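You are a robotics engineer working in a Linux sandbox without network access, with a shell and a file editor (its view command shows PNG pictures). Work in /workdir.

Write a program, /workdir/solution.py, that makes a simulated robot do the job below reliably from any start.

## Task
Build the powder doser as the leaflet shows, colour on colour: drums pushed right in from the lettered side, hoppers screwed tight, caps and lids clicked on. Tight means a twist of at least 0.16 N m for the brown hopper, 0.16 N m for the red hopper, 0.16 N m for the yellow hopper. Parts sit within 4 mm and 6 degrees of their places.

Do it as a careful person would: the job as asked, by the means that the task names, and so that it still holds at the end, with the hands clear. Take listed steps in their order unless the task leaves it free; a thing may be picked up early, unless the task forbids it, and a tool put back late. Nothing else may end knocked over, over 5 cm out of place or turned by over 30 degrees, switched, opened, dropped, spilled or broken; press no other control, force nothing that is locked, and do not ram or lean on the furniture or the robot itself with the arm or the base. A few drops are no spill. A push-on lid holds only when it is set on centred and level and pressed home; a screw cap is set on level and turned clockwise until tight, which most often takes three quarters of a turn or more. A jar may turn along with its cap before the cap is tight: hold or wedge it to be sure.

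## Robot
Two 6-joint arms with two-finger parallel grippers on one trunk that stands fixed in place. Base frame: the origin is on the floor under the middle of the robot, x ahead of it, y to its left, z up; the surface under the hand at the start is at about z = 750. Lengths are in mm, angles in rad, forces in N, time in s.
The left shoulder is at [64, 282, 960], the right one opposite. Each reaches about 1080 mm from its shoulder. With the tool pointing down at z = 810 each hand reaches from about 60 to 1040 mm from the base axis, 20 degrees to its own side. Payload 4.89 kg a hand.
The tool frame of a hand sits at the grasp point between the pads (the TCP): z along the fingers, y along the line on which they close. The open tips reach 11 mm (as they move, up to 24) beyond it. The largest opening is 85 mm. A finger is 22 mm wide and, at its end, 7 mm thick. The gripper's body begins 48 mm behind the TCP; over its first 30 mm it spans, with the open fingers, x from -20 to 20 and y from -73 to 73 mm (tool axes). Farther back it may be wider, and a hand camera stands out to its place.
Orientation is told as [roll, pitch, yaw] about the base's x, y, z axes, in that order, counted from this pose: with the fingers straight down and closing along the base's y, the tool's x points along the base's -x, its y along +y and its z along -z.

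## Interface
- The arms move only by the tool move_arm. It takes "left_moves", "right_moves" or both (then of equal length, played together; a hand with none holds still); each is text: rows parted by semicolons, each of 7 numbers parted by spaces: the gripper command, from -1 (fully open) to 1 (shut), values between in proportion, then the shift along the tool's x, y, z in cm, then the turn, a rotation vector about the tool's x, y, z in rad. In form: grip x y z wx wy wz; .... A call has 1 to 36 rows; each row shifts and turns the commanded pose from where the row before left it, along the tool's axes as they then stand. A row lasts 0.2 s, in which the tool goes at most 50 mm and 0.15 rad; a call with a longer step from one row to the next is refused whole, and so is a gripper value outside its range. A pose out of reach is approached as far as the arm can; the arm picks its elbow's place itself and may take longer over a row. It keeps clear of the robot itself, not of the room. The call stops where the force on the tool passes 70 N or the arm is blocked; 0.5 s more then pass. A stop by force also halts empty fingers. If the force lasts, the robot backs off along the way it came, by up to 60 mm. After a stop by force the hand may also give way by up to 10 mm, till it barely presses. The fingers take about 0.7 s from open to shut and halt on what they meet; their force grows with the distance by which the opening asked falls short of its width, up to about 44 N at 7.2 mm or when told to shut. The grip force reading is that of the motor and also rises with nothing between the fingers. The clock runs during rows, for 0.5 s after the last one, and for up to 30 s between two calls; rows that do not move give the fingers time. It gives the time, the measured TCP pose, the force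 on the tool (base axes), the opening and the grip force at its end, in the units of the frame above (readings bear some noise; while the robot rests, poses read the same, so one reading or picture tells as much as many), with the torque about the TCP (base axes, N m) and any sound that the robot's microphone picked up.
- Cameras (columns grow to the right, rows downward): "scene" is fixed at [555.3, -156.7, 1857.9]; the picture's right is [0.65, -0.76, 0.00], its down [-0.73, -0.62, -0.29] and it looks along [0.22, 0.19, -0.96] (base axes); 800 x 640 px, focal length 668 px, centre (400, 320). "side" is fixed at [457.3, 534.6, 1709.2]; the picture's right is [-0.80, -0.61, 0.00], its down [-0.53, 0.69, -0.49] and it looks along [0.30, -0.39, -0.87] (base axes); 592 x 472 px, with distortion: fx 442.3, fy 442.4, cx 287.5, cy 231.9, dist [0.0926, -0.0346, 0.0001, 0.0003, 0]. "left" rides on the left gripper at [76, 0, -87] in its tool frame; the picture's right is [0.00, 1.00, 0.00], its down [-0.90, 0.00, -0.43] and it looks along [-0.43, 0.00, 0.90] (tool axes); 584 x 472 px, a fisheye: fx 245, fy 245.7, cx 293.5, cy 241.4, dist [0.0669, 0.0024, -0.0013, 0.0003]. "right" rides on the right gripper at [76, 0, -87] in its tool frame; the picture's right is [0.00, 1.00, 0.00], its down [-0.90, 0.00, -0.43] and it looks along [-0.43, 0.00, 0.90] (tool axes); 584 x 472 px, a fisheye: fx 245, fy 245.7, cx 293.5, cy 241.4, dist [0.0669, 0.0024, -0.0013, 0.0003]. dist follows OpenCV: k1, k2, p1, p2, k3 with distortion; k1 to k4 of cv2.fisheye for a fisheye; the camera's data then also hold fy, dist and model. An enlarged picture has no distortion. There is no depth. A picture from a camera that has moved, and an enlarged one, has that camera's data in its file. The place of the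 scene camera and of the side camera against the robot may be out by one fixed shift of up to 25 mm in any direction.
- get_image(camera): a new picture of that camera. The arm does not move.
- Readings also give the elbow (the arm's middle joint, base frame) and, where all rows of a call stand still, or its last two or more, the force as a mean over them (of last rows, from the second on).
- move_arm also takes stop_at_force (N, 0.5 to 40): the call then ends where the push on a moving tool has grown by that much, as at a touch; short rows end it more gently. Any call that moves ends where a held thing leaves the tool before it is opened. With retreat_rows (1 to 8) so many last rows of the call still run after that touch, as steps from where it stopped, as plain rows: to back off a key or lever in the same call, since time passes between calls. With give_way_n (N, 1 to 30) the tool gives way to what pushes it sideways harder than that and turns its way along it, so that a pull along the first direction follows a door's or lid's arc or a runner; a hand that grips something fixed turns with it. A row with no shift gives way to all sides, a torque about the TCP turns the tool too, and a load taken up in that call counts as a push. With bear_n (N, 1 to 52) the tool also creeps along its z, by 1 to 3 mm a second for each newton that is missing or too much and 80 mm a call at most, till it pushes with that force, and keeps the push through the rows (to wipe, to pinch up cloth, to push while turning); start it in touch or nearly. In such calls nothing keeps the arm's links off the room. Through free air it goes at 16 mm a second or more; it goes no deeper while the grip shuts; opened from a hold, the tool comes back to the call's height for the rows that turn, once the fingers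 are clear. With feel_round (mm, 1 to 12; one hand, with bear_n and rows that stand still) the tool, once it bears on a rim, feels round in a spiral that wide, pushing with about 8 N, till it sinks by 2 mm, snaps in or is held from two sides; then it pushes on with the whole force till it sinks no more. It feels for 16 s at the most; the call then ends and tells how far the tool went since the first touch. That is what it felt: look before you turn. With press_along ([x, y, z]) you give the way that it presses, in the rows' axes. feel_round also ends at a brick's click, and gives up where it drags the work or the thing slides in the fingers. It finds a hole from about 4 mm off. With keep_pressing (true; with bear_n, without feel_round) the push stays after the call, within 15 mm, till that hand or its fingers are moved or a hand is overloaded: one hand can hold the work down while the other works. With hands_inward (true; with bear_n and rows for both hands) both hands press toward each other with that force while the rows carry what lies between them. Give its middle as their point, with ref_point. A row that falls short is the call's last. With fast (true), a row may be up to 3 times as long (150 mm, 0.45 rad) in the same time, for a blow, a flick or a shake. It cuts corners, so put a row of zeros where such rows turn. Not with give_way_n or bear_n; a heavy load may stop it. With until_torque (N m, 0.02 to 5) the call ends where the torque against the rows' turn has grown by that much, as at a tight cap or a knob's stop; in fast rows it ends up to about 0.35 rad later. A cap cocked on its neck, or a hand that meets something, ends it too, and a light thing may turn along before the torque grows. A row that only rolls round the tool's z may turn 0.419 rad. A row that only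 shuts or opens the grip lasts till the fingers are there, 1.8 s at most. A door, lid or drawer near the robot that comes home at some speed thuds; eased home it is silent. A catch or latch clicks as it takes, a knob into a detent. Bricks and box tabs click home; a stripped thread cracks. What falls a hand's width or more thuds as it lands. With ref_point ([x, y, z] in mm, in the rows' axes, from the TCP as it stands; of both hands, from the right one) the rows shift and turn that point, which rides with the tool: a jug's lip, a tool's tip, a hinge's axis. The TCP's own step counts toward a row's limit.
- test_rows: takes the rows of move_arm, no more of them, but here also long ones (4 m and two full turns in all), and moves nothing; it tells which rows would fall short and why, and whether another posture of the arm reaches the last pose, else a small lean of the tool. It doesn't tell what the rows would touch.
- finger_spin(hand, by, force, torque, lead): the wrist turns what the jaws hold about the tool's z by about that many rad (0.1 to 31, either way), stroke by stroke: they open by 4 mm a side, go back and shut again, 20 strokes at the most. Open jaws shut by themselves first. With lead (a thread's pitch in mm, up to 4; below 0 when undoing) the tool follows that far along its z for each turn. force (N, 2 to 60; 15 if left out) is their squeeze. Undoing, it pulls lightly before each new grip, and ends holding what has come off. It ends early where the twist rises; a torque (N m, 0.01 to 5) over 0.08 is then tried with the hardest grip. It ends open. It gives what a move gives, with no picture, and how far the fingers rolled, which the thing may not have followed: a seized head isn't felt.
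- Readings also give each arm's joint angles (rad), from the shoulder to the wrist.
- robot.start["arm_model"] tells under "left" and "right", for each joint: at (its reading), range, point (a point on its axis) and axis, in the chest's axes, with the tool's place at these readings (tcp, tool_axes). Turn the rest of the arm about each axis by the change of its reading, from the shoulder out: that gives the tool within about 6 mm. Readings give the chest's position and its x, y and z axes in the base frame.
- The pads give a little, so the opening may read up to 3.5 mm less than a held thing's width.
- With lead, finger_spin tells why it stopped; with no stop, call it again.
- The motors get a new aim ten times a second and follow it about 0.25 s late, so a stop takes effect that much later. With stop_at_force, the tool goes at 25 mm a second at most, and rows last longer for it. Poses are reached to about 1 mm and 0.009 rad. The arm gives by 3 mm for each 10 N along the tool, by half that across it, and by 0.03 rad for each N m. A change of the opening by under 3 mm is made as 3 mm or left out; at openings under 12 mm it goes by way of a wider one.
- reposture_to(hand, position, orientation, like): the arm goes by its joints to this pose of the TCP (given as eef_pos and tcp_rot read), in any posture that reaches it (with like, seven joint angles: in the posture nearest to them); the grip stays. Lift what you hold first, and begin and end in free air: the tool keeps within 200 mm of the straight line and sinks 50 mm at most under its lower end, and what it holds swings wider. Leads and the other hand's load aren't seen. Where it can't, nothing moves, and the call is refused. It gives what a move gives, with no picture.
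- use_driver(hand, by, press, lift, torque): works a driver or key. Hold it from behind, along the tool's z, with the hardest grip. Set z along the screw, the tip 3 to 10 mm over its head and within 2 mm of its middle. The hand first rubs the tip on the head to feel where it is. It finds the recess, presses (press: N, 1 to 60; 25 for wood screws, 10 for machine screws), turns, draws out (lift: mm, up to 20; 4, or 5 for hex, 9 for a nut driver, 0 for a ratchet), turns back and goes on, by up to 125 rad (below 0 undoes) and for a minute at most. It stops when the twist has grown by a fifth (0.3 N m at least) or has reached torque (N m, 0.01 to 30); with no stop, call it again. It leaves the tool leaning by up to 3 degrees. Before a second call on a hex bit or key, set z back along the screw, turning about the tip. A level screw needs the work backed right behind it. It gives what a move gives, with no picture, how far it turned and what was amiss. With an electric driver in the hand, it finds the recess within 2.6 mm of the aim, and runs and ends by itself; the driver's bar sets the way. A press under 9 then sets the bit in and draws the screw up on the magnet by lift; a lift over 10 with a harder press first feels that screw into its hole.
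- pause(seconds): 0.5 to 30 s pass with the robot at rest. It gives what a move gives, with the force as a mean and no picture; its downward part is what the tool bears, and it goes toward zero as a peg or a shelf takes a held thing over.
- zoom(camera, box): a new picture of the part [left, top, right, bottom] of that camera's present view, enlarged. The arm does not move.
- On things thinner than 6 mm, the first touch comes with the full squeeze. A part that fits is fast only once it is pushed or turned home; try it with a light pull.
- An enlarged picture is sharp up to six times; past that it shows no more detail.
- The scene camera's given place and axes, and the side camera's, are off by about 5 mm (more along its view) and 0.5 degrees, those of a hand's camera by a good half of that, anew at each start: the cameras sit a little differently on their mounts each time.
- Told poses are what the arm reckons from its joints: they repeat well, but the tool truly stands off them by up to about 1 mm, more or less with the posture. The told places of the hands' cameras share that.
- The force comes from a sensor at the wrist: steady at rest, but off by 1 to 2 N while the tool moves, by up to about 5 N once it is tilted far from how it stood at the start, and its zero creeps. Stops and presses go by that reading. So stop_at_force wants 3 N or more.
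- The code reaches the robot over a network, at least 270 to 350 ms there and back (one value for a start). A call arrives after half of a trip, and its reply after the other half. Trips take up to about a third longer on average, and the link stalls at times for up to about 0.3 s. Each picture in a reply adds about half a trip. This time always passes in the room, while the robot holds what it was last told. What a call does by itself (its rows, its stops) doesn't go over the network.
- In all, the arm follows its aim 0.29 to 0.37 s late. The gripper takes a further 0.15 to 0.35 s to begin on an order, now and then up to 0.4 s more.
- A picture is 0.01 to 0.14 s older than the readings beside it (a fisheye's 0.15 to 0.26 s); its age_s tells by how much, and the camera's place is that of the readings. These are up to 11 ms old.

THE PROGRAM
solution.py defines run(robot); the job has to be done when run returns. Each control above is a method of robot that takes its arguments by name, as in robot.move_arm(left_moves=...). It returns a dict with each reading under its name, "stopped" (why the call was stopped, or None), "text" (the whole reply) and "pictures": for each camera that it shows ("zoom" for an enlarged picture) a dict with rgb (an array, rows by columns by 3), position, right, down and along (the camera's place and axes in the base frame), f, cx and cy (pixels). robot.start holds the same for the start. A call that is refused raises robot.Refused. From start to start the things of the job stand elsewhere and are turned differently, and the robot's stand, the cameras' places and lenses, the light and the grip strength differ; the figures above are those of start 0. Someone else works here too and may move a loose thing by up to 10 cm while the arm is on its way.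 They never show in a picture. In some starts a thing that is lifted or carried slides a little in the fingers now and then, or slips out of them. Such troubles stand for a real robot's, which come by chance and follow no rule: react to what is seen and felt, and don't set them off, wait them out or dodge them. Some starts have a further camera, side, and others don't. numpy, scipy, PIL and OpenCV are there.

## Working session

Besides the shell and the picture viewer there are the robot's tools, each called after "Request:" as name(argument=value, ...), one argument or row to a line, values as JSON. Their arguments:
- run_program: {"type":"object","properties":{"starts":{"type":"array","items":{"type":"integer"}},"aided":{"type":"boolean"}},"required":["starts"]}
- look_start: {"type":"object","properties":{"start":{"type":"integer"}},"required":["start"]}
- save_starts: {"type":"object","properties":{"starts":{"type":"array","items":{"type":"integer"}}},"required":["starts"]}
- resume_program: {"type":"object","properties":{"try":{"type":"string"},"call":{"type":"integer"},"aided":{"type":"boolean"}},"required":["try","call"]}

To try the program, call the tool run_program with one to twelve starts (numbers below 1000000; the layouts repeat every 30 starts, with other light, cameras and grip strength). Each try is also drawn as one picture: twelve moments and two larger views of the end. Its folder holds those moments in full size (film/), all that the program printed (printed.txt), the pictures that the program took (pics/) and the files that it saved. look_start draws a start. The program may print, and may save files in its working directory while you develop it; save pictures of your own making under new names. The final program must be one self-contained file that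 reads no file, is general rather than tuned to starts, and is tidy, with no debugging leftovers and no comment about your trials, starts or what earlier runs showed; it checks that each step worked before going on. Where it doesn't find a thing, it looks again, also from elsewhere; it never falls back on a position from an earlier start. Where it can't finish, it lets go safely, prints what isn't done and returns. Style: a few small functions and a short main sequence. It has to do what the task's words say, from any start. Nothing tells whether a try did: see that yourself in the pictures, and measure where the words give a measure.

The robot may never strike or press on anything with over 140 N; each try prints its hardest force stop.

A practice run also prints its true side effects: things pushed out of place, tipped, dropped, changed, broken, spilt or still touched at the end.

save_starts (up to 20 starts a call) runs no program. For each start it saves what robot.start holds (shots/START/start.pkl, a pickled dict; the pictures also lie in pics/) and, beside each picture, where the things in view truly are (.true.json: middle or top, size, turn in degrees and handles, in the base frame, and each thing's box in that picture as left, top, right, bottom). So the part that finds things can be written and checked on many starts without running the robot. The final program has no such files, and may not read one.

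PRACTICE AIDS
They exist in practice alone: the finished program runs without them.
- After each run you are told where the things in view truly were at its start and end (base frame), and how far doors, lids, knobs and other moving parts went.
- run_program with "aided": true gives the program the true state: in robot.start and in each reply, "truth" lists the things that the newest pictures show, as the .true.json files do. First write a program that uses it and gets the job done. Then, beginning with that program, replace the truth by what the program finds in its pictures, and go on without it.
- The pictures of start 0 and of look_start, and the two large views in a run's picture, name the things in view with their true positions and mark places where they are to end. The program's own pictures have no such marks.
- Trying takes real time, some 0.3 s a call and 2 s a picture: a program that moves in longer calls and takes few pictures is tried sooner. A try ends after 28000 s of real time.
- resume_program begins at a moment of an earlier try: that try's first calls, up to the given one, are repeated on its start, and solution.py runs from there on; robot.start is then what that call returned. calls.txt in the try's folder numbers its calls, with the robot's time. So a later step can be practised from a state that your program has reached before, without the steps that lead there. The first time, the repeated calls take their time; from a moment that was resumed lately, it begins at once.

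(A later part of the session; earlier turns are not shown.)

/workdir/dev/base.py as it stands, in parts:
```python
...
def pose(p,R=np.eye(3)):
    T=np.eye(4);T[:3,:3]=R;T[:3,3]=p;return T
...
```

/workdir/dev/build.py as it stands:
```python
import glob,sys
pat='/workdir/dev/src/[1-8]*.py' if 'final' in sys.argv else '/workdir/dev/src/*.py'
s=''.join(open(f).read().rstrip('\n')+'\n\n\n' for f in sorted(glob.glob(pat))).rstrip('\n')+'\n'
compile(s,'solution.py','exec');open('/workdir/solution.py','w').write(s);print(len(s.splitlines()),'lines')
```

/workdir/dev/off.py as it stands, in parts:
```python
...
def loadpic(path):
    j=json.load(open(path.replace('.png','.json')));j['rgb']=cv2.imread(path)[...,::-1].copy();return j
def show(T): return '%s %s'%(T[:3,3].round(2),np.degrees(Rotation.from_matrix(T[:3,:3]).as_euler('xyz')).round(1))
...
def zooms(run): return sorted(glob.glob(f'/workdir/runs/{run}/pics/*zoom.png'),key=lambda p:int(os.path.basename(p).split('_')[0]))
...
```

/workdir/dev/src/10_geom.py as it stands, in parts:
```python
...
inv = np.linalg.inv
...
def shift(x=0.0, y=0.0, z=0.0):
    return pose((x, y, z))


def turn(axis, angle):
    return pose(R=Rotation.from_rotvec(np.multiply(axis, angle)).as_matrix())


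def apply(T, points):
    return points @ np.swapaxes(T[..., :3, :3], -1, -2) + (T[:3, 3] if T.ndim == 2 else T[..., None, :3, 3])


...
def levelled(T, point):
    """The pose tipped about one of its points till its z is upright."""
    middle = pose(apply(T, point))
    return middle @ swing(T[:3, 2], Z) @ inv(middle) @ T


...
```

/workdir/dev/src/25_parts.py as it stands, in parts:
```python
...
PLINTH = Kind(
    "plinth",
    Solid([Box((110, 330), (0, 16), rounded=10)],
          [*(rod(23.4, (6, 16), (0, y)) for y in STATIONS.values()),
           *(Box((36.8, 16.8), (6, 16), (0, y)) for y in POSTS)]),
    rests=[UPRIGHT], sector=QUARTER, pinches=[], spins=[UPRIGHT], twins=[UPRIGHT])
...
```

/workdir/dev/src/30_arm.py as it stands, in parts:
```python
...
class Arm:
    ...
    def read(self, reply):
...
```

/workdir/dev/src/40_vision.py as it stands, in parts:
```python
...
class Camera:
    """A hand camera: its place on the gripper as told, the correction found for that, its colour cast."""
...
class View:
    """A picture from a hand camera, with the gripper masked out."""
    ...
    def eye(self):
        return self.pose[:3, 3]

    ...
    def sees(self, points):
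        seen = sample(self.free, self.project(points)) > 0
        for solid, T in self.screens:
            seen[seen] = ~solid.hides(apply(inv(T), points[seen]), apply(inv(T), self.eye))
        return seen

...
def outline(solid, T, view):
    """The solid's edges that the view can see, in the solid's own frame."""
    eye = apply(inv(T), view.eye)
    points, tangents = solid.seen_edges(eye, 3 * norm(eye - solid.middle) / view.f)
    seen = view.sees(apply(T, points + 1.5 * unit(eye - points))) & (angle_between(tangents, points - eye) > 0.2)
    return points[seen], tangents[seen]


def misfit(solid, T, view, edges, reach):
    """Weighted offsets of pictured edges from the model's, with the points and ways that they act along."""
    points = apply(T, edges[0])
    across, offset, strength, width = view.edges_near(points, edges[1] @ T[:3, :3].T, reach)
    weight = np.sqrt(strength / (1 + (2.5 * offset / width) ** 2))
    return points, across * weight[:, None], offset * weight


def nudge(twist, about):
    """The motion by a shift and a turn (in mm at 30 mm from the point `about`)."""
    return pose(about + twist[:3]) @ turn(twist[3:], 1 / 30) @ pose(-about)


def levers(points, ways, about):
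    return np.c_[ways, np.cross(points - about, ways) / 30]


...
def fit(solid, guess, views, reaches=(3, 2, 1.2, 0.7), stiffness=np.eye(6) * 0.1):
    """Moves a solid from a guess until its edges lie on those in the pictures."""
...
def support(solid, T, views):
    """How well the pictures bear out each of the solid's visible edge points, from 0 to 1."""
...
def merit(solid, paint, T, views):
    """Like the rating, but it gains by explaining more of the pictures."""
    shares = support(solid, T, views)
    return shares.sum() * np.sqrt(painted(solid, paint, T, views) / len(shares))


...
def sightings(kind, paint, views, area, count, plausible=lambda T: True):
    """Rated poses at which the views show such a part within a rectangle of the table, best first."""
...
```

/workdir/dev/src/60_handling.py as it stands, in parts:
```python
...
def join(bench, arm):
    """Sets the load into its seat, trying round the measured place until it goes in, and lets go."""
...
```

Request:
run_program(
  starts=[22,53,58,57,69,70,73,68,26,28],
  aided=true,
)

```text
start 22: the program ran to its end; ended at 248 s after 153 calls; force stops 0; side effects: none; picture: runs/044_start22/film.png
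truly, at the start (base frame, mm): doser plinth middle [792.0, 105.0, 758.0], turned -94.0 degrees; doser bridge middle [914.0, 105.0, 758.0], turned -91.0 degrees; beech upright middle [905.0, 315.0, 813.0], turned -90.0 degrees; beech upright middle [905.0, -115.0, 813.0], turned -90.0 degrees; portion cup middle [803.0, 498.0, 778.0], turned 116.0 degrees; brown valve housing middle [650.0, 568.0, 779.0], turned 4.0 degrees; dosing drum middle [796.0, 329.0, 772.0], turned -33.0 degrees; portion cup middle [603.0, 272.0, 768.0], turned -106.0 degrees; red valve housing middle [831.0, -219.0, 789.0], turned 163.0 degrees; dosing drum middle [711.0, -68.0, 762.0], turned 56.0 degrees; portion cup middle [668.0, 63.0, 768.0], turned -9.0 degrees; yellow valve housing middle [663.0, -17.0, 779.0], turned -125.0 degrees; dosing drum middle [705.0, -245.0, 776.0], turned -90.0 degrees; black locking cap middle [970.0, 428.0, 758.0], turned -175.0 degrees; black locking cap middle [956.0, -220.0, 758.0], turned 110.0 degrees; brown hopper middle [925.0, 594.0, 778.0], turned -105.0 degrees
truly, at the end (base frame, mm): doser plinth middle [792.0, 105.0, 758.0], turned -94.0 degrees; doser bridge middle [914.0, 105.0, 758.0], turned -91.0 degrees; beech upright middle [905.0, 315.0, 813.0], turned -90.0 degrees; beech upright middle [905.0, -115.0, 813.0], turned -90.0 degrees; portion cup middle [803.0, 498.0, 778.0], turned 116.0 degrees; brown valve housing middle [650.0, 568.0, 779.0], turned 4.0 degrees; dosing drum middle [796.0, 329.0, 772.0], turned -33.0 degrees; portion cup middle [603.0, 272.0, 768.0], turned -106.0 degrees; red valve housing middle [831.0, -219.0, 789.0], turned 163.0 degrees; dosing drum middle [711.0, -68.0, 762.0], turned 56.0 degrees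; portion cup middle [668.0, 63.0, 768.0], turned -9.0 degrees; yellow valve housing middle [663.0, -17.0, 779.0], turned -125.0 degrees; dosing drum middle [705.0, -245.0, 776.0], turned -90.0 degrees; black locking cap middle [970.0, 428.0, 758.0], turned -175.0 degrees; black locking cap middle [956.0, -220.0, 758.0], turned 110.0 degrees; brown hopper middle [925.0, 594.0, 778.0], turned -105.0 degrees

start 53: the program ran to its end; ended at 244 s after 153 calls; force stops 0; side effects: none; picture: runs/044_start53/film.png
truly, at the start (base frame, mm): doser plinth middle [760.0, -98.0, 758.0], turned -92.0 degrees; doser bridge middle [869.0, -97.0, 758.0], turned -90.0 degrees; beech upright middle [855.0, 115.0, 813.0], turned -90.0 degrees; beech upright middle [877.0, -310.0, 813.0], turned -89.0 degrees; portion cup middle [624.0, -129.0, 768.0], turned 61.0 degrees; brown valve housing middle [926.0, 158.0, 779.0], turned 90.0 degrees; dosing drum middle [640.0, 294.0, 772.0], turned -55.0 degrees; portion cup middle [856.0, 180.0, 778.0], turned -69.0 degrees; red valve housing middle [800.0, -386.0, 789.0], turned -87.0 degrees; dosing drum middle [558.0, -370.0, 762.0], turned 51.0 degrees; portion cup middle [680.0, -340.0, 778.0], turned 14.0 degrees; yellow valve housing middle [930.0, -371.0, 779.0], turned -96.0 degrees; dosing drum middle [679.0, -443.0, 776.0], turned -89.0 degrees; black locking cap middle [928.0, 249.0, 758.0], turned -132.0 degrees; black locking cap middle [909.0, -422.0, 768.0], turned 16.0 degrees; brown hopper middle [948.0, 305.0, 778.0], turned -64.0 degrees
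truly, at the end (base frame, mm): doser plinth middle [760.0, -98.0, 758.0], turned -92.0 degrees; doser bridge middle [869.0, -97.0, 758.0], turned -90.0 degrees; beech upright middle [855.0, 115.0, 813.0], turned -90.0 degrees; beech upright middle [877.0, -310.0, 813.0], turned -89.0 degrees; portion cup middle [624.0, -129.0, 768.0], turned 61.0 degrees; brown valve housing middle [926.0, 158.0, 779.0], turned 90.0 degrees; dosing drum middle [640.0, 294.0, 772.0], turned -55.0 degrees; portion cup middle [856.0, 180.0, 778.0], turned -69.0 degrees; red valve housing middle [800.0, -386.0, 789.0], turned -87.0 degrees; dosing drum middle [558.0, -370.0, 762.0], turned 51.0 degrees; portion cup middle [680.0, -340.0, 778.0], turned 14.0 degrees; yellow valve housing middle [930.0, -371.0, 779.0], turned -96.0 degrees; dosing drum middle [679.0, -443.0, 776.0], turned -89.0 degrees; black locking cap middle [928.0, 249.0, 758.0], turned -132.0 degrees; black locking cap middle [909.0, -422.0, 768.0], turned 16.0 degrees; brown hopper middle [948.0, 305.0, 778.0], turned -64.0 degrees

start 58: the program ran to its end; ended at 254 s after 153 calls; force stops 0; side effects: none; picture: runs/044_start58/film.png
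truly, at the start (base frame, mm): doser plinth middle [779.0, -47.0, 758.0], turned -97.0 degrees; doser bridge middle [928.0, -56.0, 758.0], turned -90.0 degrees; beech upright middle [905.0, 165.0, 813.0], turned -90.0 degrees; beech upright middle [905.0, -265.0, 813.0], turned -90.0 degrees; portion cup middle [639.0, -2.0, 768.0], turned -157.0 degrees; brown valve housing middle [908.0, 386.0, 789.0], turned -90.0 degrees; dosing drum middle [705.0, 260.0, 776.0], turned -90.0 degrees; portion cup middle [633.0, 163.0, 768.0], turned -173.0 degrees; red valve housing middle [624.0, -391.0, 779.0], turned -33.0 degrees; dosing drum middle [741.0, -320.0, 772.0], turned -177.0 degrees; portion cup middle [619.0, -263.0, 768.0], turned -170.0 degrees; yellow valve housing middle [1000.0, -481.0, 772.0], turned 57.0 degrees; dosing drum middle [705.0, -395.0, 776.0], turned -90.0 degrees; black locking cap middle [933.0, 257.0, 768.0], turned 76.0 degrees; black locking cap middle [986.0, -359.0, 758.0], turned 130.0 degrees; brown hopper middle [836.0, 371.0, 788.0], turned 7.0 degrees
truly, at the end (base frame, mm): doser plinth middle [779.0, -47.0, 758.0], turned -97.0 degrees; doser bridge middle [928.0, -56.0, 758.0], turned -90.0 degrees; beech upright middle [905.0, 165.0, 813.0], turned -90.0 degrees; beech upright middle [905.0, -265.0, 813.0], turned -90.0 degrees; portion cup middle [639.0, -2.0, 768.0], turned -157.0 degrees; brown valve housing middle [908.0, 386.0, 789.0], turned -90.0 degrees; dosing drum middle [705.0, 260.0, 776.0], turned -90.0 degrees; portion cup middle [633.0, 163.0, 768.0], turned -173.0 degrees; red valve housing middle [624.0, -391.0, 779.0], turned -33.0 degrees; dosing drum middle [741.0, -320.0, 772.0], turned -177.0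 degrees; portion cup middle [619.0, -263.0, 768.0], turned -170.0 degrees; yellow valve housing middle [1000.0, -481.0, 772.0], turned 57.0 degrees; dosing drum middle [705.0, -395.0, 776.0], turned -90.0 degrees; black locking cap middle [933.0, 257.0, 768.0], turned 76.0 degrees; black locking cap middle [986.0, -359.0, 758.0], turned 130.0 degrees; brown hopper middle [836.0, 371.0, 788.0], turned 7.0 degrees

start 57: the program ran to its end; ended at 240 s after 153 calls; force stops 0; side effects: none; picture: runs/044_start57/film.png
truly, at the start (base frame, mm): doser plinth middle [807.0, -45.0, 758.0], turned -87.0 degrees; doser bridge middle [924.0, -60.0, 758.0], turned -89.0 degrees; beech upright middle [911.0, 185.0, 813.0], turned -87.0 degrees; beech upright middle [905.0, -265.0, 813.0], turned -90.0 degrees; portion cup middle [637.0, 97.0, 768.0], turned 28.0 degrees; brown valve housing middle [671.0, 312.0, 789.0], turned 110.0 degrees; dosing drum middle [754.0, 251.0, 772.0], turned 180.0 degrees; portion cup middle [762.0, 365.0, 778.0], turned 169.0 degrees; red valve housing middle [700.0, -186.0, 779.0], turned 95.0 degrees; dosing drum middle [705.0, -345.0, 776.0], turned -90.0 degrees; portion cup middle [957.0, -386.0, 773.0], turned 67.0 degrees; yellow valve housing middle [634.0, -371.0, 779.0], turned 28.0 degrees; dosing drum middle [705.0, -395.0, 776.0], turned -90.0 degrees; black locking cap middle [930.0, 304.0, 768.0], turned 72.0 degrees; black locking cap middle [990.0, -303.0, 758.0], turned 108.0 degrees; brown hopper middle [946.0, 366.0, 786.0], turned 3.0 degrees
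truly, at the end (base frame, mm): doser plinth middle [807.0, -45.0, 758.0], turned -87.0 degrees; doser bridge middle [924.0, -60.0, 758.0], turned -89.0 degrees; beech upright middle [911.0, 185.0, 813.0], turned -87.0 degrees; beech upright middle [905.0, -265.0, 813.0], turned -90.0 degrees; portion cup middle [637.0, 97.0, 768.0], turned 28.0 degrees; brown valve housing middle [671.0, 312.0, 789.0], turned 110.0 degrees; dosing drum middle [754.0, 251.0, 772.0], turned 180.0 degrees; portion cup middle [762.0, 365.0, 778.0], turned 169.0 degrees; red valve housing middle [700.0, -186.0, 779.0], turned 95.0 degrees; dosing drum middle [705.0, -345.0, 776.0], turned -90.0 degrees; portion cup middle [957.0, -386.0, 773.0], turned 67.0 degrees; yellow valve housing middle [634.0, -371.0, 779.0], turned 28.0 degrees; dosing drum middle [705.0, -395.0, 776.0], turned -90.0 degrees; black locking cap middle [930.0, 304.0, 768.0], turned 72.0 degrees; black locking cap middle [990.0, -303.0, 758.0], turned 108.0 degrees; brown hopper middle [946.0, 366.0, 786.0], turned 3.0 degrees

start 69: the program ran to its end; ended at 241 s after 153 calls; force stops 0; side effects: none; picture: runs/044_start69/film.png
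truly, at the start (base frame, mm): doser plinth middle [745.0, 50.0, 758.0], turned -90.0 degrees; doser bridge middle [875.0, 50.0, 758.0], turned -90.0 degrees; beech upright middle [855.0, 265.0, 813.0], turned -90.0 degrees; beech upright middle [855.0, -165.0, 813.0], turned -90.0 degrees; portion cup middle [586.0, 250.0, 768.0], turned -25.0 degrees; brown valve housing middle [743.0, 475.0, 789.0], turned 144.0 degrees; dosing drum middle [666.0, 285.0, 772.0], turned 133.0 degrees; portion cup middle [953.0, 477.0, 768.0], turned 57.0 degrees; red valve housing middle [647.0, -1.0, 779.0], turned 52.0 degrees; dosing drum middle [608.0, -187.0, 768.0], turned 83.0 degrees; portion cup middle [764.0, -207.0, 778.0], turned 178.0 degrees; yellow valve housing middle [927.0, -358.0, 779.0], turned -4.0 degrees; dosing drum middle [655.0, -295.0, 776.0], turned -90.0 degrees; black locking cap middle [919.0, 407.0, 758.0], turned -26.0 degrees; black locking cap middle [908.0, -261.0, 761.0], turned 82.0 degrees; brown hopper middle [820.0, 441.0, 788.0], turned -93.0 degrees
truly, at the end (base frame, mm): doser plinth middle [745.0, 50.0, 758.0], turned -90.0 degrees; doser bridge middle [875.0, 50.0, 758.0], turned -90.0 degrees; beech upright middle [855.0, 265.0, 813.0], turned -90.0 degrees; beech upright middle [855.0, -165.0, 813.0], turned -90.0 degrees; portion cup middle [586.0, 250.0, 768.0], turned -25.0 degrees; brown valve housing middle [743.0, 475.0, 789.0], turned 144.0 degrees; dosing drum middle [666.0, 285.0, 772.0], turned 133.0 degrees; portion cup middle [953.0, 477.0, 768.0], turned 57.0 degrees; red valve housing middle [647.0, -1.0, 779.0], turned 52.0 degrees; dosing drum middle [608.0, -187.0, 768.0], turned 83.0 degrees; portion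 cup middle [764.0, -207.0, 778.0], turned 178.0 degrees; yellow valve housing middle [927.0, -358.0, 779.0], turned -4.0 degrees; dosing drum middle [655.0, -295.0, 776.0], turned -90.0 degrees; black locking cap middle [919.0, 407.0, 758.0], turned -26.0 degrees; black locking cap middle [908.0, -261.0, 761.0], turned 82.0 degrees; brown hopper middle [820.0, 441.0, 788.0], turned -93.0 degrees

start 70: the program ran to its end; ended at 239 s after 153 calls; force stops 0; side effects: none; picture: runs/044_start70/film.png
truly, at the start (base frame, mm): doser plinth middle [694.0, -53.0, 758.0], turned -85.0 degrees; doser bridge middle [825.0, -50.0, 758.0], turned -90.0 degrees; beech upright middle [808.0, 177.0, 813.0], turned -86.0 degrees; beech upright middle [813.0, -281.0, 813.0], turned -92.0 degrees; portion cup middle [538.0, 40.0, 768.0], turned 4.0 degrees; brown valve housing middle [576.0, 169.0, 789.0], turned 11.0 degrees; dosing drum middle [519.0, 305.0, 762.0], turned -61.0 degrees; portion cup middle [708.0, 413.0, 773.0], turned -64.0 degrees; red valve housing middle [897.0, -434.0, 779.0], turned -152.0 degrees; dosing drum middle [611.0, -354.0, 776.0], turned -92.0 degrees; portion cup middle [534.0, -333.0, 768.0], turned -171.0 degrees; yellow valve housing middle [914.0, -358.0, 779.0], turned -105.0 degrees; dosing drum middle [609.0, -404.0, 776.0], turned -92.0 degrees; black locking cap middle [876.0, 301.0, 758.0], turned -45.0 degrees; black locking cap middle [893.0, -290.0, 758.0], turned 159.0 degrees; brown hopper middle [888.0, 463.0, 778.0], turned 55.0 degrees
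truly, at the end (base frame, mm): doser plinth middle [694.0, -53.0, 758.0], turned -85.0 degrees; doser bridge middle [825.0, -50.0, 758.0], turned -90.0 degrees; beech upright middle [808.0, 177.0, 813.0], turned -86.0 degrees; beech upright middle [813.0, -281.0, 813.0], turned -92.0 degrees; portion cup middle [538.0, 40.0, 768.0], turned 4.0 degrees; brown valve housing middle [576.0, 169.0, 789.0], turned 11.0 degrees; dosing drum middle [519.0, 305.0, 762.0], turned -61.0 degrees; portion cup middle [708.0, 413.0, 773.0], turned -64.0 degrees; red valve housing middle [897.0, -434.0, 779.0], turned -152.0 degrees; dosing drum middle [611.0, -354.0, 776.0], turned -92.0 degrees; portion cup middle [534.0, -333.0, 768.0], turned -171.0 degrees; yellow valve housing middle [914.0, -358.0, 779.0], turned -105.0 degrees; dosing drum middle [609.0, -404.0, 776.0], turned -92.0 degrees; black locking cap middle [876.0, 301.0, 758.0], turned -45.0 degrees; black locking cap middle [893.0, -290.0, 758.0], turned 159.0 degrees; brown hopper middle [888.0, 463.0, 778.0], turned 55.0 degrees

start 73: the program ran to its end; ended at 252 s after 153 calls; force stops 0; side effects: none; picture: runs/044_start73/film.png
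truly, at the start (base frame, mm): doser plinth middle [755.0, 56.0, 758.0], turned -92.0 degrees; doser bridge middle [868.0, 67.0, 758.0], turned -87.0 degrees; beech upright middle [840.0, 278.0, 813.0], turned -91.0 degrees; beech upright middle [865.0, -156.0, 813.0], turned -90.0 degrees; portion cup middle [606.0, 147.0, 768.0], turned 121.0 degrees; brown valve housing middle [924.0, 467.0, 779.0], turned -19.0 degrees; dosing drum middle [642.0, 376.0, 776.0], turned -91.0 degrees; portion cup middle [723.0, 498.0, 778.0], turned 134.0 degrees; red valve housing middle [589.0, -72.0, 779.0], turned 7.0 degrees; dosing drum middle [611.0, -193.0, 767.0], turned 107.0 degrees; portion cup middle [637.0, 31.0, 768.0], turned 39.0 degrees; yellow valve housing middle [562.0, -311.0, 779.0], turned -64.0 degrees; dosing drum middle [665.0, -286.0, 776.0], turned -90.0 degrees; black locking cap middle [921.0, 415.0, 758.0], turned 119.0 degrees; black locking cap middle [895.0, -193.0, 768.0], turned 56.0 degrees; brown hopper middle [814.0, 450.0, 788.0], turned -179.0 degrees
truly, at the end (base frame, mm): doser plinth middle [755.0, 56.0, 758.0], turned -92.0 degrees; doser bridge middle [868.0, 67.0, 758.0], turned -87.0 degrees; beech upright middle [840.0, 278.0, 813.0], turned -91.0 degrees; beech upright middle [865.0, -156.0, 813.0], turned -90.0 degrees; portion cup middle [606.0, 147.0, 768.0], turned 121.0 degrees; brown valve housing middle [924.0, 467.0, 779.0], turned -19.0 degrees; dosing drum middle [642.0, 376.0, 776.0], turned -91.0 degrees; portion cup middle [723.0, 498.0, 778.0], turned 134.0 degrees; red valve housing middle [589.0, -72.0, 779.0], turned 7.0 degrees; dosing drum middle [611.0, -193.0, 767.0], turned 107.0 degrees; portion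 cup middle [637.0, 31.0, 768.0], turned 39.0 degrees; yellow valve housing middle [562.0, -311.0, 779.0], turned -64.0 degrees; dosing drum middle [665.0, -286.0, 776.0], turned -90.0 degrees; black locking cap middle [921.0, 415.0, 758.0], turned 119.0 degrees; black locking cap middle [895.0, -193.0, 768.0], turned 56.0 degrees; brown hopper middle [814.0, 450.0, 788.0], turned -179.0 degrees

start 68: the program ran to its end; ended at 239 s after 153 calls; force stops 0; side effects: none; picture: runs/044_start68/film.png
truly, at the start (base frame, mm): doser plinth middle [745.0, 100.0, 758.0], turned -90.0 degrees; doser bridge middle [874.0, 88.0, 758.0], turned -88.0 degrees; beech upright middle [829.0, 309.0, 813.0], turned -94.0 degrees; beech upright middle [855.0, -115.0, 813.0], turned -90.0 degrees; portion cup middle [617.0, 71.0, 768.0], turned -124.0 degrees; brown valve housing middle [594.0, 169.0, 779.0], turned -20.0 degrees; dosing drum middle [537.0, 470.0, 762.0], turned 111.0 degrees; portion cup middle [686.0, 329.0, 778.0], turned 152.0 degrees; red valve housing middle [576.0, -31.0, 779.0], turned -111.0 degrees; dosing drum middle [555.0, -180.0, 762.0], turned -165.0 degrees; portion cup middle [684.0, -136.0, 778.0], turned -180.0 degrees; yellow valve housing middle [767.0, -353.0, 779.0], turned 89.0 degrees; dosing drum middle [655.0, -245.0, 776.0], turned -90.0 degrees; black locking cap middle [837.0, 433.0, 768.0], turned -94.0 degrees; black locking cap middle [781.0, -145.0, 768.0], turned -100.0 degrees; brown hopper middle [797.0, 523.0, 788.0], turned 116.0 degrees
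truly, at the end (base frame, mm): doser plinth middle [745.0, 100.0, 758.0], turned -90.0 degrees; doser bridge middle [874.0, 88.0, 758.0], turned -88.0 degrees; beech upright middle [829.0, 309.0, 813.0], turned -94.0 degrees; beech upright middle [855.0, -115.0, 813.0], turned -90.0 degrees; portion cup middle [617.0, 71.0, 768.0], turned -124.0 degrees; brown valve housing middle [594.0, 169.0, 779.0], turned -20.0 degrees; dosing drum middle [537.0, 470.0, 762.0], turned 111.0 degrees; portion cup middle [686.0, 329.0, 778.0], turned 152.0 degrees; red valve housing middle [576.0, -31.0, 779.0], turned -111.0 degrees; dosing drum middle [555.0, -180.0, 762.0], turned -165.0 degrees; portion cup middle [684.0, -136.0, 778.0], turned -180.0 degrees; yellow valve housing middle [767.0, -353.0, 779.0], turned 89.0 degrees; dosing drum middle [655.0, -245.0, 776.0], turned -90.0 degrees; black locking cap middle [837.0, 433.0, 768.0], turned -94.0 degrees; black locking cap middle [781.0, -145.0, 768.0], turned -100.0 degrees; brown hopper middle [797.0, 523.0, 788.0], turned 116.0 degrees

start 26: the program ran to its end; ended at 243 s after 153 calls; force stops 0; side effects: none; picture: runs/044_start26/film.png
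truly, at the start (base frame, mm): doser plinth middle [809.0, 48.0, 758.0], turned -91.0 degrees; doser bridge middle [925.0, 50.0, 758.0], turned -90.0 degrees; beech upright middle [914.0, 268.0, 813.0], turned -91.0 degrees; beech upright middle [905.0, -165.0, 813.0], turned -90.0 degrees; portion cup middle [628.0, 174.0, 768.0], turned -109.0 degrees; brown valve housing middle [925.0, 323.0, 789.0], turned 148.0 degrees; dosing drum middle [753.0, 253.0, 772.0], turned -87.0 degrees; portion cup middle [659.0, 259.0, 773.0], turned 84.0 degrees; red valve housing middle [689.0, -95.0, 779.0], turned -57.0 degrees; dosing drum middle [779.0, -175.0, 772.0], turned 42.0 degrees; portion cup middle [670.0, 22.0, 768.0], turned 12.0 degrees; yellow valve housing middle [619.0, -338.0, 779.0], turned 20.0 degrees; dosing drum middle [705.0, -295.0, 776.0], turned -90.0 degrees; black locking cap middle [945.0, 377.0, 768.0], turned 176.0 degrees; black locking cap middle [834.0, -229.0, 768.0], turned 78.0 degrees; brown hopper middle [949.0, 434.0, 788.0], turned -5.0 degrees
truly, at the end (base frame, mm): doser plinth middle [809.0, 48.0, 758.0], turned -91.0 degrees; doser bridge middle [925.0, 50.0, 758.0], turned -90.0 degrees; beech upright middle [914.0, 268.0, 813.0], turned -91.0 degrees; beech upright middle [905.0, -165.0, 813.0], turned -90.0 degrees; portion cup middle [628.0, 174.0, 768.0], turned -109.0 degrees; brown valve housing middle [925.0, 323.0, 789.0], turned 148.0 degrees; dosing drum middle [753.0, 253.0, 772.0], turned -87.0 degrees; portion cup middle [659.0, 259.0, 773.0], turned 84.0 degrees; red valve housing middle [689.0, -95.0, 779.0], turned -57.0 degrees; dosing drum middle [779.0, -175.0, 772.0], turned 42.0 degrees; portion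 cup middle [670.0, 22.0, 768.0], turned 12.0 degrees; yellow valve housing middle [619.0, -338.0, 779.0], turned 20.0 degrees; dosing drum middle [705.0, -295.0, 776.0], turned -90.0 degrees; black locking cap middle [945.0, 377.0, 768.0], turned 176.0 degrees; black locking cap middle [834.0, -229.0, 768.0], turned 78.0 degrees; brown hopper middle [949.0, 434.0, 788.0], turned -5.0 degrees

start 28: the program ran to its end; ended at 255 s after 153 calls; force stops 0; side effects: none; picture: runs/044_start28/film.png
truly, at the start (base frame, mm): doser plinth middle [779.0, -47.0, 758.0], turned -97.0 degrees; doser bridge middle [928.0, -56.0, 758.0], turned -90.0 degrees; beech upright middle [905.0, 165.0, 813.0], turned -90.0 degrees; beech upright middle [905.0, -265.0, 813.0], turned -90.0 degrees; portion cup middle [639.0, -2.0, 768.0], turned -157.0 degrees; brown valve housing middle [908.0, 386.0, 789.0], turned -90.0 degrees; dosing drum middle [706.0, 260.0, 776.0], turned -90.0 degrees; portion cup middle [633.0, 163.0, 768.0], turned -173.0 degrees; red valve housing middle [624.0, -391.0, 779.0], turned -33.0 degrees; dosing drum middle [741.0, -320.0, 772.0], turned -177.0 degrees; portion cup middle [619.0, -263.0, 768.0], turned -170.0 degrees; yellow valve housing middle [1000.0, -481.0, 772.0], turned 57.0 degrees; dosing drum middle [705.0, -395.0, 776.0], turned -90.0 degrees; black locking cap middle [933.0, 257.0, 768.0], turned 76.0 degrees; black locking cap middle [986.0, -359.0, 758.0], turned 130.0 degrees; brown hopper middle [837.0, 371.0, 788.0], turned 7.0 degrees
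truly, at the end (base frame, mm): doser plinth middle [779.0, -47.0, 758.0], turned -97.0 degrees; doser bridge middle [928.0, -56.0, 758.0], turned -90.0 degrees; beech upright middle [905.0, 165.0, 813.0], turned -90.0 degrees; beech upright middle [905.0, -265.0, 813.0], turned -90.0 degrees; portion cup middle [639.0, -2.0, 768.0], turned -157.0 degrees; brown valve housing middle [908.0, 386.0, 789.0], turned -90.0 degrees; dosing drum middle [706.0, 260.0, 776.0], turned -90.0 degrees; portion cup middle [633.0, 163.0, 768.0], turned -173.0 degrees; red valve housing middle [624.0, -391.0, 779.0], turned -33.0 degrees; dosing drum middle [741.0, -320.0, 772.0], turned -177.0 degrees; portion cup middle [619.0, -263.0, 768.0], turned -170.0 degrees; yellow valve housing middle [1000.0, -481.0, 772.0], turned 57.0 degrees; dosing drum middle [705.0, -395.0, 776.0], turned -90.0 degrees; black locking cap middle [933.0, 257.0, 768.0], turned 76.0 degrees; black locking cap middle [986.0, -359.0, 758.0], turned 130.0 degrees; brown hopper middle [837.0, 371.0, 788.0], turned 7.0 degrees
```

```bash
cd /workdir; export OMP_NUM_THREADS=1; python dev/build.py; grep -h "fix \[" runs/044_*/log.txt; cat dev/src/20_solids.py | sed -n 60,175p
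```

```text
2154 lines
   160 c90 p42 fix [ 3.  -0.2  4.8] [-0.3 -0.5  0. ] [ 2.  -4.7  1.6] [ 0.2 -0.1 -0. ] [793.6 105.9 747.7] [ 0.1 -0.9 -3.6]
   157 c90 p42 fix [ 1.1 -0.8 -7.4] [-0.   0.2 -0.1] [-1.9  2.1 -1.9] [ 0.5 -0.2 -0.1] [810.   48.3 749.9] [ 0.1  0.1 -1.4]
   164 c90 p42 fix [-0.6  0.4  2.4] [ 0.1 -0.1  0.1] [-0.4 -0.8 -4.8] [-0.  -0.3 -0.1] [779.1 -45.7 748.9] [-0.   0.4 -6.8]
   157 c90 p42 fix [-2.4  2.4 -3.7] [ 0.1  0.2 -0.1] [-0.4 -3.9 -0.2] [ 0.4  0.1 -0.2] [761.5 -98.3 749.2] [-0.1  0.1 -1.7]
   155 c90 p42 fix [-0.5  1.9 -0.7] [ 0.2  0.1 -0.2] [ 0.7  0.8 -5.8] [ 0.2  0.1 -0.2] [807.3 -44.6 748.2] [-0.1  0.3  2.8]
   164 c90 p42 fix [-4.4  5.7  4.2] [0.4 0.5 0.5] [-4.5  0.9  3.5] [ 0.2  0.  -0.1] [ 769.7 -131.6  749.8] [-0.1  0.3 -7. ]
   154 c90 p42 fix [-0.7 -0.8  1.9] [ 0.3 -0.1 -0.4] [-0.3  1.3 -0.7] [-0.1 -0.1 -0.1] [744.1 100.7 750.1] [-0.1  0.3  0.1]
   155 c90 p42 fix [ 3.9 -0.6 -0.2] [-0.   0.2 -0.1] [-2.2  1.  -4.8] [ 0.3 -0.1  0. ] [743.8  49.2 749.1] [-0.   0.2  0. ]
   155 c90 p42 fix [-0.  -2.4  1.3] [-0.3 -0.1  0.1] [-1.1 -1.9  0.3] [-0.  -0.1 -0.2] [694.2 -53.9 748.9] [0.  0.1 5.1]
   161 c90 p42 fix [ 0.9  0.5 -0.4] [-0.1 -0.1  0.1] [ 1.   0.1 -4.5] [-0.2 -0.2 -0.1] [755.8  54.4 749.2] [-0.1  0.2 -1.7]
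    def __init__(self, profile, frame=np.eye(4), smooth=()):
        self.profile, self.frame, self.smooth = np.array(profile, float), frame, smooth
        self.low = self.profile.min(0) * [0, 1] - [0, 1]
        self.section = np.zeros((np.ceil(self.profile.max(0) - self.low + 1) * 10).astype(int)[::-1], np.uint8)
        cv2.fillPoly(self.section, [np.rint((self.profile - self.low) * 10).astype(np.int32)], 1)
        sides = [(a, b) for a, b in zip(self.profile, np.roll(self.profile, -1, 0)) if a[0] + b[0] > 0]
        self.rings = np.vstack([np.c_[line(a, b)] for a, b in sides])

    def inside(self, p):
        p = apply(inv(self.frame), p)
        rows, columns = self.section.shape
        i = np.clip(np.rint((p[..., 2] - self.low[1]) * 10), 0, rows - 1).astype(int)
        j = np.clip(np.rint(np.hypot(p[..., 0], p[..., 1]) * 10), 0, columns - 1).astype(int)
        return self.section[i, j] > 0

    def curves(self):
        return [circle(r, z, self.frame) for i, (r, z) in enumerate(self.profile) if r > 0 and i not in self.smooth]

    def skin(self):
        return np.vstack([circle(r, z, self.frame)[0][::2] for r, z in self.rings[::2, :2]])

    def limbs(self, eye):
        """The outline that the curved faces show to an eye at this point."""
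        eye = apply(inv(self.frame), eye)
        r, z, dr, dz = self.rings[np.abs(self.rings[:, 3]) > 0.3].T
        cosine = (r - dr / dz * (z - eye[2])) / max(np.hypot(eye[0], eye[1]), 1e-6)
        r, z, dr, dz, cosine = (v[np.abs(cosine) < 0.97] for v in (r, z, dr, dz, cosine))
        found = []
        for side in (-1, 1):
            a = heading(eye) + side * np.arccos(cosine)
            c, s = np.cos(a), np.sin(a)
            out = np.c_[c * dz, s * dz, -dr]
            found.append((apply(self.frame, np.c_[r * c, r * s, z]),
                          *(v @ self.frame[:3, :3].T for v in (np.c_[dr * c, dr * s, dz], out))))
        return found


def rod(r, z, at=(0, 0)):
    return Lathe([(0, z[0]), (r, z[0]), (r, z[1]), (0, z[1])], shift(*at))


class Solid:
    """Bodies with holes cut from them; knows its surface and the edges that a camera sees."""

    CELL = 0.5
    PROBES = unit(grid(*[[-1, -0.3, 0.3, 1]] * 3))
    OUTLOOKS = unit(np.array([p for p in grid(*[range(-3, 4)] * 3) if np.abs(p).max() == 3]))

    def __init__(self, bodies, holes=(), marks=(), glass=()):
        self.bodies, self.holes, self.glass = list(bodies), list(holes), list(glass)
        shapes = self.bodies + self.holes
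        skin = np.vstack([s.skin() for s in shapes])
        on, out = self.outward(skin)
        self.skin, self.skin_out = skin[on], out[on]
        curves = [c for s in shapes for c in s.curves()] + list(marks)
        points, tangents = (np.vstack(c) for c in zip(*curves))
        on, out = self.outward(points)
        self.edges = points[on], tangents[on], out[on]
        self.hull = np.vstack([self.skin, self.edges[0]] + [g.skin() for g in self.glass])
        self.low, self.high = self.hull.min(0) - 1, self.hull.max(0) + 1
        self.middle, self.radius = (self.low + self.high) / 2, norm(self.high - self.low) / 2
        axes = [np.arange(a, b + self.CELL, self.CELL) for a, b in zip(self.low, self.high)]
        self.cells = np.stack([self.inside(grid([x], *axes[1:])).reshape(len(axes[1]), -1) for x in axes[0]])
        self.outer = ~self.hides(self.skin + 0.7 * self.skin_out, self.skin + 99 * self.skin_out)

    def inside(self, p):
        return np.any([b.inside(p) for b in self.bodies], 0) & ~np.any([h.inside(p) for h in self.holes], 0)

    def outward(self, points):
        """Which points lie on the surface, and the way out from each."""
        free = ~self.inside(points[:, None] + 0.6 * self.PROBES)
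        return (free.mean(1) > 0.05) & (free.mean(1) < 0.97), unit(free @ self.PROBES)

    def hides(self, points, eye):
        """Whether the solid stands between each point and the eye."""
        rays = unit(eye - points)
        with np.errstate(divide="ignore", invalid="ignore"):
            ends = np.sort([(self.low - points) / rays, (self.high - points) / rays], 0)
        enter, leave = np.maximum(np.nanmax(ends[0], 1), 0), np.nanmin(ends[1], 1)
        hidden = enter < leave
        if hidden.any():
            t = enter[hidden, None] + np.arange(0, (leave - enter)[hidden].max(), 1.0)
            path = (points[hidden] - self.low)[:, None] + t[..., None] * rays[hidden, None]
            index = np.rint(path / self.CELL).astype(int).transpose(2, 0, 1)
            hidden[hidden] = self.cells.take(np.ravel_multi_index(index, self.cells.shape, mode="clip")).any(1)
        return hidden

    def seen_edges(self, eye, grain=1.0):
        """Points and tangents of the edges and outlines seen from the eye, one to each grain of the picture."""
        limbs = [limb for body in self.bodies + self.glass for limb in body.limbs(eye)]
        points, tangents, out = (np.vstack(v) for v in zip(*limbs, self.edges))
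        rays = unit(eye - points)
        front = np.flatnonzero(np.sum(rays * out, 1) > -0.85)
        seen = front[~self.hides(points[front] + 0.7 * out[front], eye)]
        flat = rays[seen] @ np.linalg.svd([eye - self.middle])[2][1:].T * norm(eye - self.middle)
        seen = seen[np.sort(np.unique(np.floor(flat / grain) @ [1e4, 1], return_index=True)[1])]
        return points[seen], tangents[seen]

    def seen_skin(self, eye, count):
        facing = np.flatnonzero(self.outer & (np.sum(unit(eye - self.skin) * self.skin_out, 1) > 0.15))
        facing = facing[::max(1, len(facing) // count)]
        return self.skin[facing][~self.hides(self.skin[facing] + 0.7 * self.skin_out[facing], eye)]

    @cache
    def sketch(self, outlook):
        """A few edge points, their tangents and a few face points, as seen from one of the outlooks."""
        eye = self.middle + 500 * self.OUTLOOKS[outlook]
        points, tangents = self.seen_edges(eye, 4.0)
        return [v[spaced(0, len(v), len(v) / (n - 0.5)).astype(int)]
                for v, n in ((points, 48), (tangents, 48), (self.seen_skin(eye, 40), 16))]

    def sketches(self, eyes):
        outlooks = ((eyes - self.middle) @ self.OUTLOOKS.T).argmax(1)
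        return [np.array(v) for v in zip(*map(self.sketch, outlooks))]
```

```bash
cd /workdir; export OMP_NUM_THREADS=1; cat > dev/cal.py <<'EOF'
exec(open('/workdir/dev/off.py').read())
CAL=[22,53,58,57,69,70,73,68,26,28]
def cal_data(s,fixed=False,n=42):
    run=f'044_start{s}';fs=zooms(run);cams=[]
    for told,fix,cast in pickle.load(open(f'/workdir/runs/{run}/cams.pkl','rb')):
        c=Camera(told);c.cast=cast;cams.append(c)
        if fixed: c.fix=fix
    side=[0]*16+[1]*16+[0]*5+[1]*5+[0]*15+[1]*15
    return cams,[View(loadpic(f),cams[k],85) for f,k in zip(fs[:n],side)],pickle.load(open(f'/workdir/runs/{run}/plinth0.pkl','rb'))
TRUE={22:(792,105,-4),53:(760,-98,-2),58:(779,-47,-7),57:(807,-45,3),69:(745,50,0),70:(694,-53,5),73:(755,56,-2),68:(745,100,0),26:(809,48,-1),28:(779,-47,-7)}
EOF
cat > /tmp/c1.py <<'EOF'
exec(open('/workdir/dev/cal.py').read())
for s in map(int,sys.argv[1:]):
    cams,views,T0=cal_data(s);t=time.time()
    f=sightings(PLINTH,'slate',views[:32],np.array([(420.0,-660.0),(1160.0,660.0)]),1)
    print(s,TRUE[s],' | '.join('%.2f %s m%.1f'%(r,show(T),merit(PLINTH.solid,'slate',T,views[:32])) for r,T in f),'%.0fs'%(time.time()-t),flush=True)
EOF
(python /tmp/c1.py 22 53 58 57 69 > /tmp/d1.txt &) ; python /tmp/c1.py 70 73 68 26 28; sleep 3; cat /tmp/d1.txt
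```

```text
70 (694, -53, 5) 0.52 [694.98 -52.97 750.97] [0.7 0.2 5.3] m31.4 | 0.33 [ 703.13 -136.79  750.25] [-0.1  0.1  4.9] m19.0 | 0.32 [687.42  31.65 751.52] [-0.1  0.3  4.9] m19.4 9s
73 (755, 56, -2) 0.55 [755.48  55.01 749.11] [ 0.2 -0.4 -1.5] m38.5 | 0.38 [757.73 139.69 748.66] [-0.4  0.2 -1.6] m22.5 9s
68 (745, 100, 0) 0.53 [746.44 102.65 752.17] [ 0.5  0.2 -0.3] m29.3 | 0.36 [746.6  187.87 752.98] [ 0.1  0.5 -0.3] m19.0 8s
26 (809, 48, -1) 0.43 [812.21  47.1  748.77] [ 0.2 -0.6 -1.5] m29.5 | 0.37 [817.24 129.31 740.93] [-0.5 -0.9 -1.7] m22.1 8s
28 (779, -47, -7) 0.46 [779.18 -45.38 752.82] [-0.7  0.4 -7. ] m29.8 | 0.38 [ 772.08 -127.49  744.81] [-0.  -0.1 -6.9] m22.3 | 0.33 [789.44  38.86 752.65] [-0.5  0.4 -7.1] m20.4 9s
22 (792, 105, -4) 0.54 [788.01 106.02 752.5 ] [ 0.6  0.7 -3.3] m30.1 | 0.36 [793.06 190.87 752.9 ] [ 0.2  0.8 -3.4] m19.5 7s
53 (760, -98, -2) 0.62 [767.38 -98.39 752.06] [-0.  -0.  -1.8] m34.5 | 0.39 [ 764.57 -183.44  752.51] [-0.2  0.  -1.9] m21.3 8s
58 (779, -47, -7) 0.36 [ 768.28 -127.39  753.68] [ 0.2  0.5 -7. ] m18.6 | 0.34 [778.7  -42.97 752.66] [ 0.3 -3.9 -6.9] m25.1 9s
57 (807, -45, 3) 0.44 [809.61 -45.59 744.56] [-0.5 -0.3  2.5] m29.5 | 0.32 [ 816.18 -130.32  741.66] [ 0.3 -0.6  2.8] m18.4 7s
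69 (745, 50, 0) 0.56 [744.1   43.84 748.51] [-0.1 -0.4 -0.2] m34.0 | 0.38 [744.29 128.77 748.06] [-0.4  0.  -0.2] m22.1 7s
```

```bash
cd /workdir; export OMP_NUM_THREADS=1; cat > /tmp/c2.py <<'EOF'
exec(open('/workdir/dev/cal.py').read())
def calibrate2(camera, solid, T, views, reaches=(5, 3, 2, 1.2, 0.7), K=300):
    T=levelled(T,solid.middle);T[2,3]=749.4;moved=np.zeros(12)
    S=np.diag([0,0,K,K*30,K*30,0,0,0,0,300,300,300])
    for reach in reaches:
        outlines = [(view, outline(solid, T, view)) for view in views]
        for _ in range(3):
            middle = apply(T, solid.middle)
            H, b = np.eye(12)+S, -S@moved
            for view, edges in outlines:
                points, ways, offsets = misfit(solid, T, view, edges, reach)
                own = levers(apply(inv(view.pose), points), ways @ view.pose[:3, :3], 0)
                J = np.c_[levers(points, ways, middle), -own]
                H, b = H + J.T @ J, b + J.T @ offsets
            twist = np.linalg.solve(H, b);moved+=twist
            T, camera.fix = nudge(twist[:6], middle) @ T, camera.fix @ nudge(twist[6:], np.zeros(3))
    return T
if __name__=='__main__':
  for s in map(int,sys.argv[1:]):
    cams,views,T0=cal_data(s);x,y,a=TRUE[s];Tt=shift(x,y,749.4)@turn(Z,np.radians(a));old=pickle.load(open(f'/workdir/runs/044_start{s}/cams.pkl','rb'))
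    for k,c in enumerate(cams):
        vs=[v for v in views if v.camera is c and v.sees(apply(Tt,PLINTH.solid.hull)).mean()>.3];t=time.time();res=[]
        for d in [(0,0,0),(4,0,0),(-4,0,0),(0,4,0),(0,-4,0),(0,0,5),(0,0,-5)]:
            c.fix=pose(d);T=calibrate2(c,PLINTH.solid,Tt,vs);res.append((support(PLINTH.solid,T,vs).mean(),c.fix,T))
        c.fix=old[k][1];To=fit(PLINTH.solid,Tt,vs)
        print(s,k,len(vs),'old %.3f'%support(PLINTH.solid,To,vs).mean(),show(c.fix),'| all',' '.join('%.3f'%r[0] for r in res),'%.0fs'%(time.time()-t))
        r=max(res,key=lambda r:r[0]);print('         best',show(r[1]),show(r[2]),flush=True)
EOF
(python /tmp/c2.py 22 53 58 57 69 > /tmp/d1.txt &) ; python /tmp/c2.py 70 73 68 26 28; sleep 8; cat /tmp/d1.txt
```

```text
70 0 10 old 0.795 [-0.02 -2.35  1.31] [-0.3 -0.1  0.1] | all 0.790 0.789 0.789 0.790 0.789 0.790 0.789 3s
         best [ 0.   -2.6   1.75] [-0.3 -0.1  0.1] [694.77 -54.61 749.44] [-0. -0.  5.]
70 1 11 old 0.737 [-1.12 -1.93  0.33] [-0.  -0.1 -0.2] | all 0.734 0.733 0.733 0.734 0.733 0.733 0.733 4s
         best [-1.1  -1.63 -0.06] [-0.  -0.1 -0.2] [694.16 -53.94 749.36] [0. 0. 5.]
73 0 11 old 0.756 [ 0.89  0.46 -0.4 ] [-0.1 -0.1  0.1] | all 0.747 0.748 0.747 0.747 0.747 0.748 0.747 4s
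         best [0.97 0.04 0.11] [-0.2 -0.1  0.1] [756.27  55.58 749.45] [ 0.   0.  -1.6]
73 1 10 old 0.742 [ 0.99  0.06 -4.52] [-0.2 -0.2 -0.1] | all 0.738 0.738 0.738 0.738 0.738 0.738 0.738 3s
         best [ 0.96  0.21 -4.71] [-0.2 -0.2 -0.1] [755.82  54.37 749.38] [-0.   0.  -1.7]
68 0 11 old 0.738 [-0.7  -0.81  1.89] [ 0.3 -0.1 -0.4] | all 0.734 0.734 0.734 0.513 0.734 0.734 0.734 4s
         best [-0.75 -0.87  1.82] [ 0.3 -0.1 -0.4] [744.56 100.78 749.38] [0. 0. 0.]
68 1 8 old 0.720 [-0.31  1.35 -0.68] [-0.1 -0.1 -0.1] | all 0.714 0.714 0.714 0.714 0.711 0.713 0.714 3s
         best [-0.45  1.06 -0.18] [-0.1 -0.1 -0.1] [744.16 100.74 749.42] [-0.   0.   0.1]
26 0 11 old 0.780 [ 1.14 -0.76 -7.43] [-0.   0.2 -0.1] | all 0.778 0.778 0.777 0.604 0.777 0.778 0.777 4s
         best [ 1.18 -1.02 -7.13] [-0.1  0.2 -0.1] [809.94  47.55 749.43] [ 0.   0.  -1.4]
26 1 10 old 0.747 [-1.87  2.12 -1.86] [ 0.5 -0.2 -0.1] | all 0.741 0.742 0.741 0.544 0.741 0.741 0.741 3s
         best [-1.95  1.85 -1.59] [ 0.4 -0.1 -0.1] [810.04  48.31 749.42] [ 0.   0.  -1.5]
28 0 10 old 0.756 [-0.64  0.4   2.36] [ 0.1 -0.1  0.1] | all 0.724 0.724 0.725 0.724 0.724 0.724 0.724 3s
         best [-0.69 -0.44  3.36] [ 0.  -0.1  0.1] [780.02 -46.59 749.48] [ 0.  0. -7.]
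28 1 11 old 0.774 [-0.43 -0.82 -4.76] [-0.  -0.3 -0.1] | all 0.772 0.773 0.773 0.773 0.772 0.772 0.772 4s
         best [-0.46 -0.54 -5.23] [ 0.  -0.3 -0.1] [779.1  -45.72 749.35] [-0.   0.  -6.8]
22 0 12 old 0.686 [ 2.99 -0.16  4.79] [-0.3 -0.5  0. ] | all 0.678 0.678 0.678 0.678 0.330 0.678 0.678 4s
         best [2.91 0.25 4.1 ] [-0.2 -0.5  0. ] [791.86 105.71 749.34] [ 0.   0.  -3.6]
22 1 8 old 0.674 [ 1.97 -4.74  1.62] [ 0.2 -0.1 -0. ] | all 0.597 0.542 0.324 0.257 0.732 0.449 0.597 3s
         best [ 2.15 -3.95  0.29] [ 0.2 -0.1 -0. ] [793.57 105.8  749.44] [ 0.   0.  -3.6]
53 0 9 old 0.582 [-2.41  2.38 -3.74] [ 0.1  0.2 -0.1] | all 0.775 0.775 0.775 0.775 0.775 0.775 0.775 3s
         best [-1.95 -0.59  0.69] [-0.1  0.1 -0. ] [761.27 -98.7  749.44] [ 0.   0.  -1.6]
53 1 11 old 0.750 [-0.39 -3.85 -0.16] [ 0.4  0.1 -0.2] | all 0.486 0.311 0.249 0.218 0.749 0.301 0.490 4s
         best [-0.44 -3.81 -0.33] [ 0.4  0.1 -0.2] [761.51 -98.29 749.38] [-0.   0.  -1.6]
58 0 10 old 0.473 [-4.44  5.67  4.22] [0.4 0.5 0.5] | all 0.729 0.729 0.729 0.729 0.278 0.729 0.729 3s
         best [-1.72  1.21  4.3 ] [-0.5 -0.  -0. ] [778.77 -47.67 749.45] [-0.   0.  -6.9]
58 1 11 old 0.711 [-4.53  0.89  3.52] [ 0.2  0.  -0.1] | all 0.705 0.375 0.705 0.705 0.706 0.705 0.706 3s
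         best [-4.53  0.62  3.78] [ 0.2  0.1 -0.1] [780.06 -47.17 749.41] [ 0.  0. -7.]
57 0 10 old 0.738 [-0.51  1.87 -0.66] [ 0.2  0.1 -0.2] | all 0.740 0.740 0.739 0.739 0.740 0.740 0.740 3s
         best [-0.53  1.83 -0.68] [ 0.2  0.1 -0.1] [807.76 -44.23 749.4 ] [-0.   0.   2.9]
57 1 11 old 0.720 [ 0.67  0.82 -5.81] [ 0.2  0.1 -0.2] | all 0.701 0.701 0.701 0.701 0.701 0.701 0.701 4s
         best [ 0.72  1.29 -6.73] [ 0.2  0.1 -0.2] [807.27 -44.64 749.34] [-0.   0.   2.9]
69 0 11 old 0.770 [ 3.92 -0.57 -0.24] [-0.   0.2 -0.1] | all 0.756 0.756 0.342 0.749 0.756 0.755 0.756 4s
         best [ 3.95 -0.1  -1.03] [-0.   0.2 -0.1] [743.67  49.   749.34] [ 0.  0. -0.]
69 1 10 old 0.743 [-2.15  1.02 -4.76] [ 0.3 -0.1  0. ] | all 0.743 0.743 0.742 0.742 0.742 0.742 0.742 3s
         best [-2.12  1.1  -4.99] [ 0.3 -0.1 -0. ] [743.8   49.15 749.38] [-0.  0.  0.]
```

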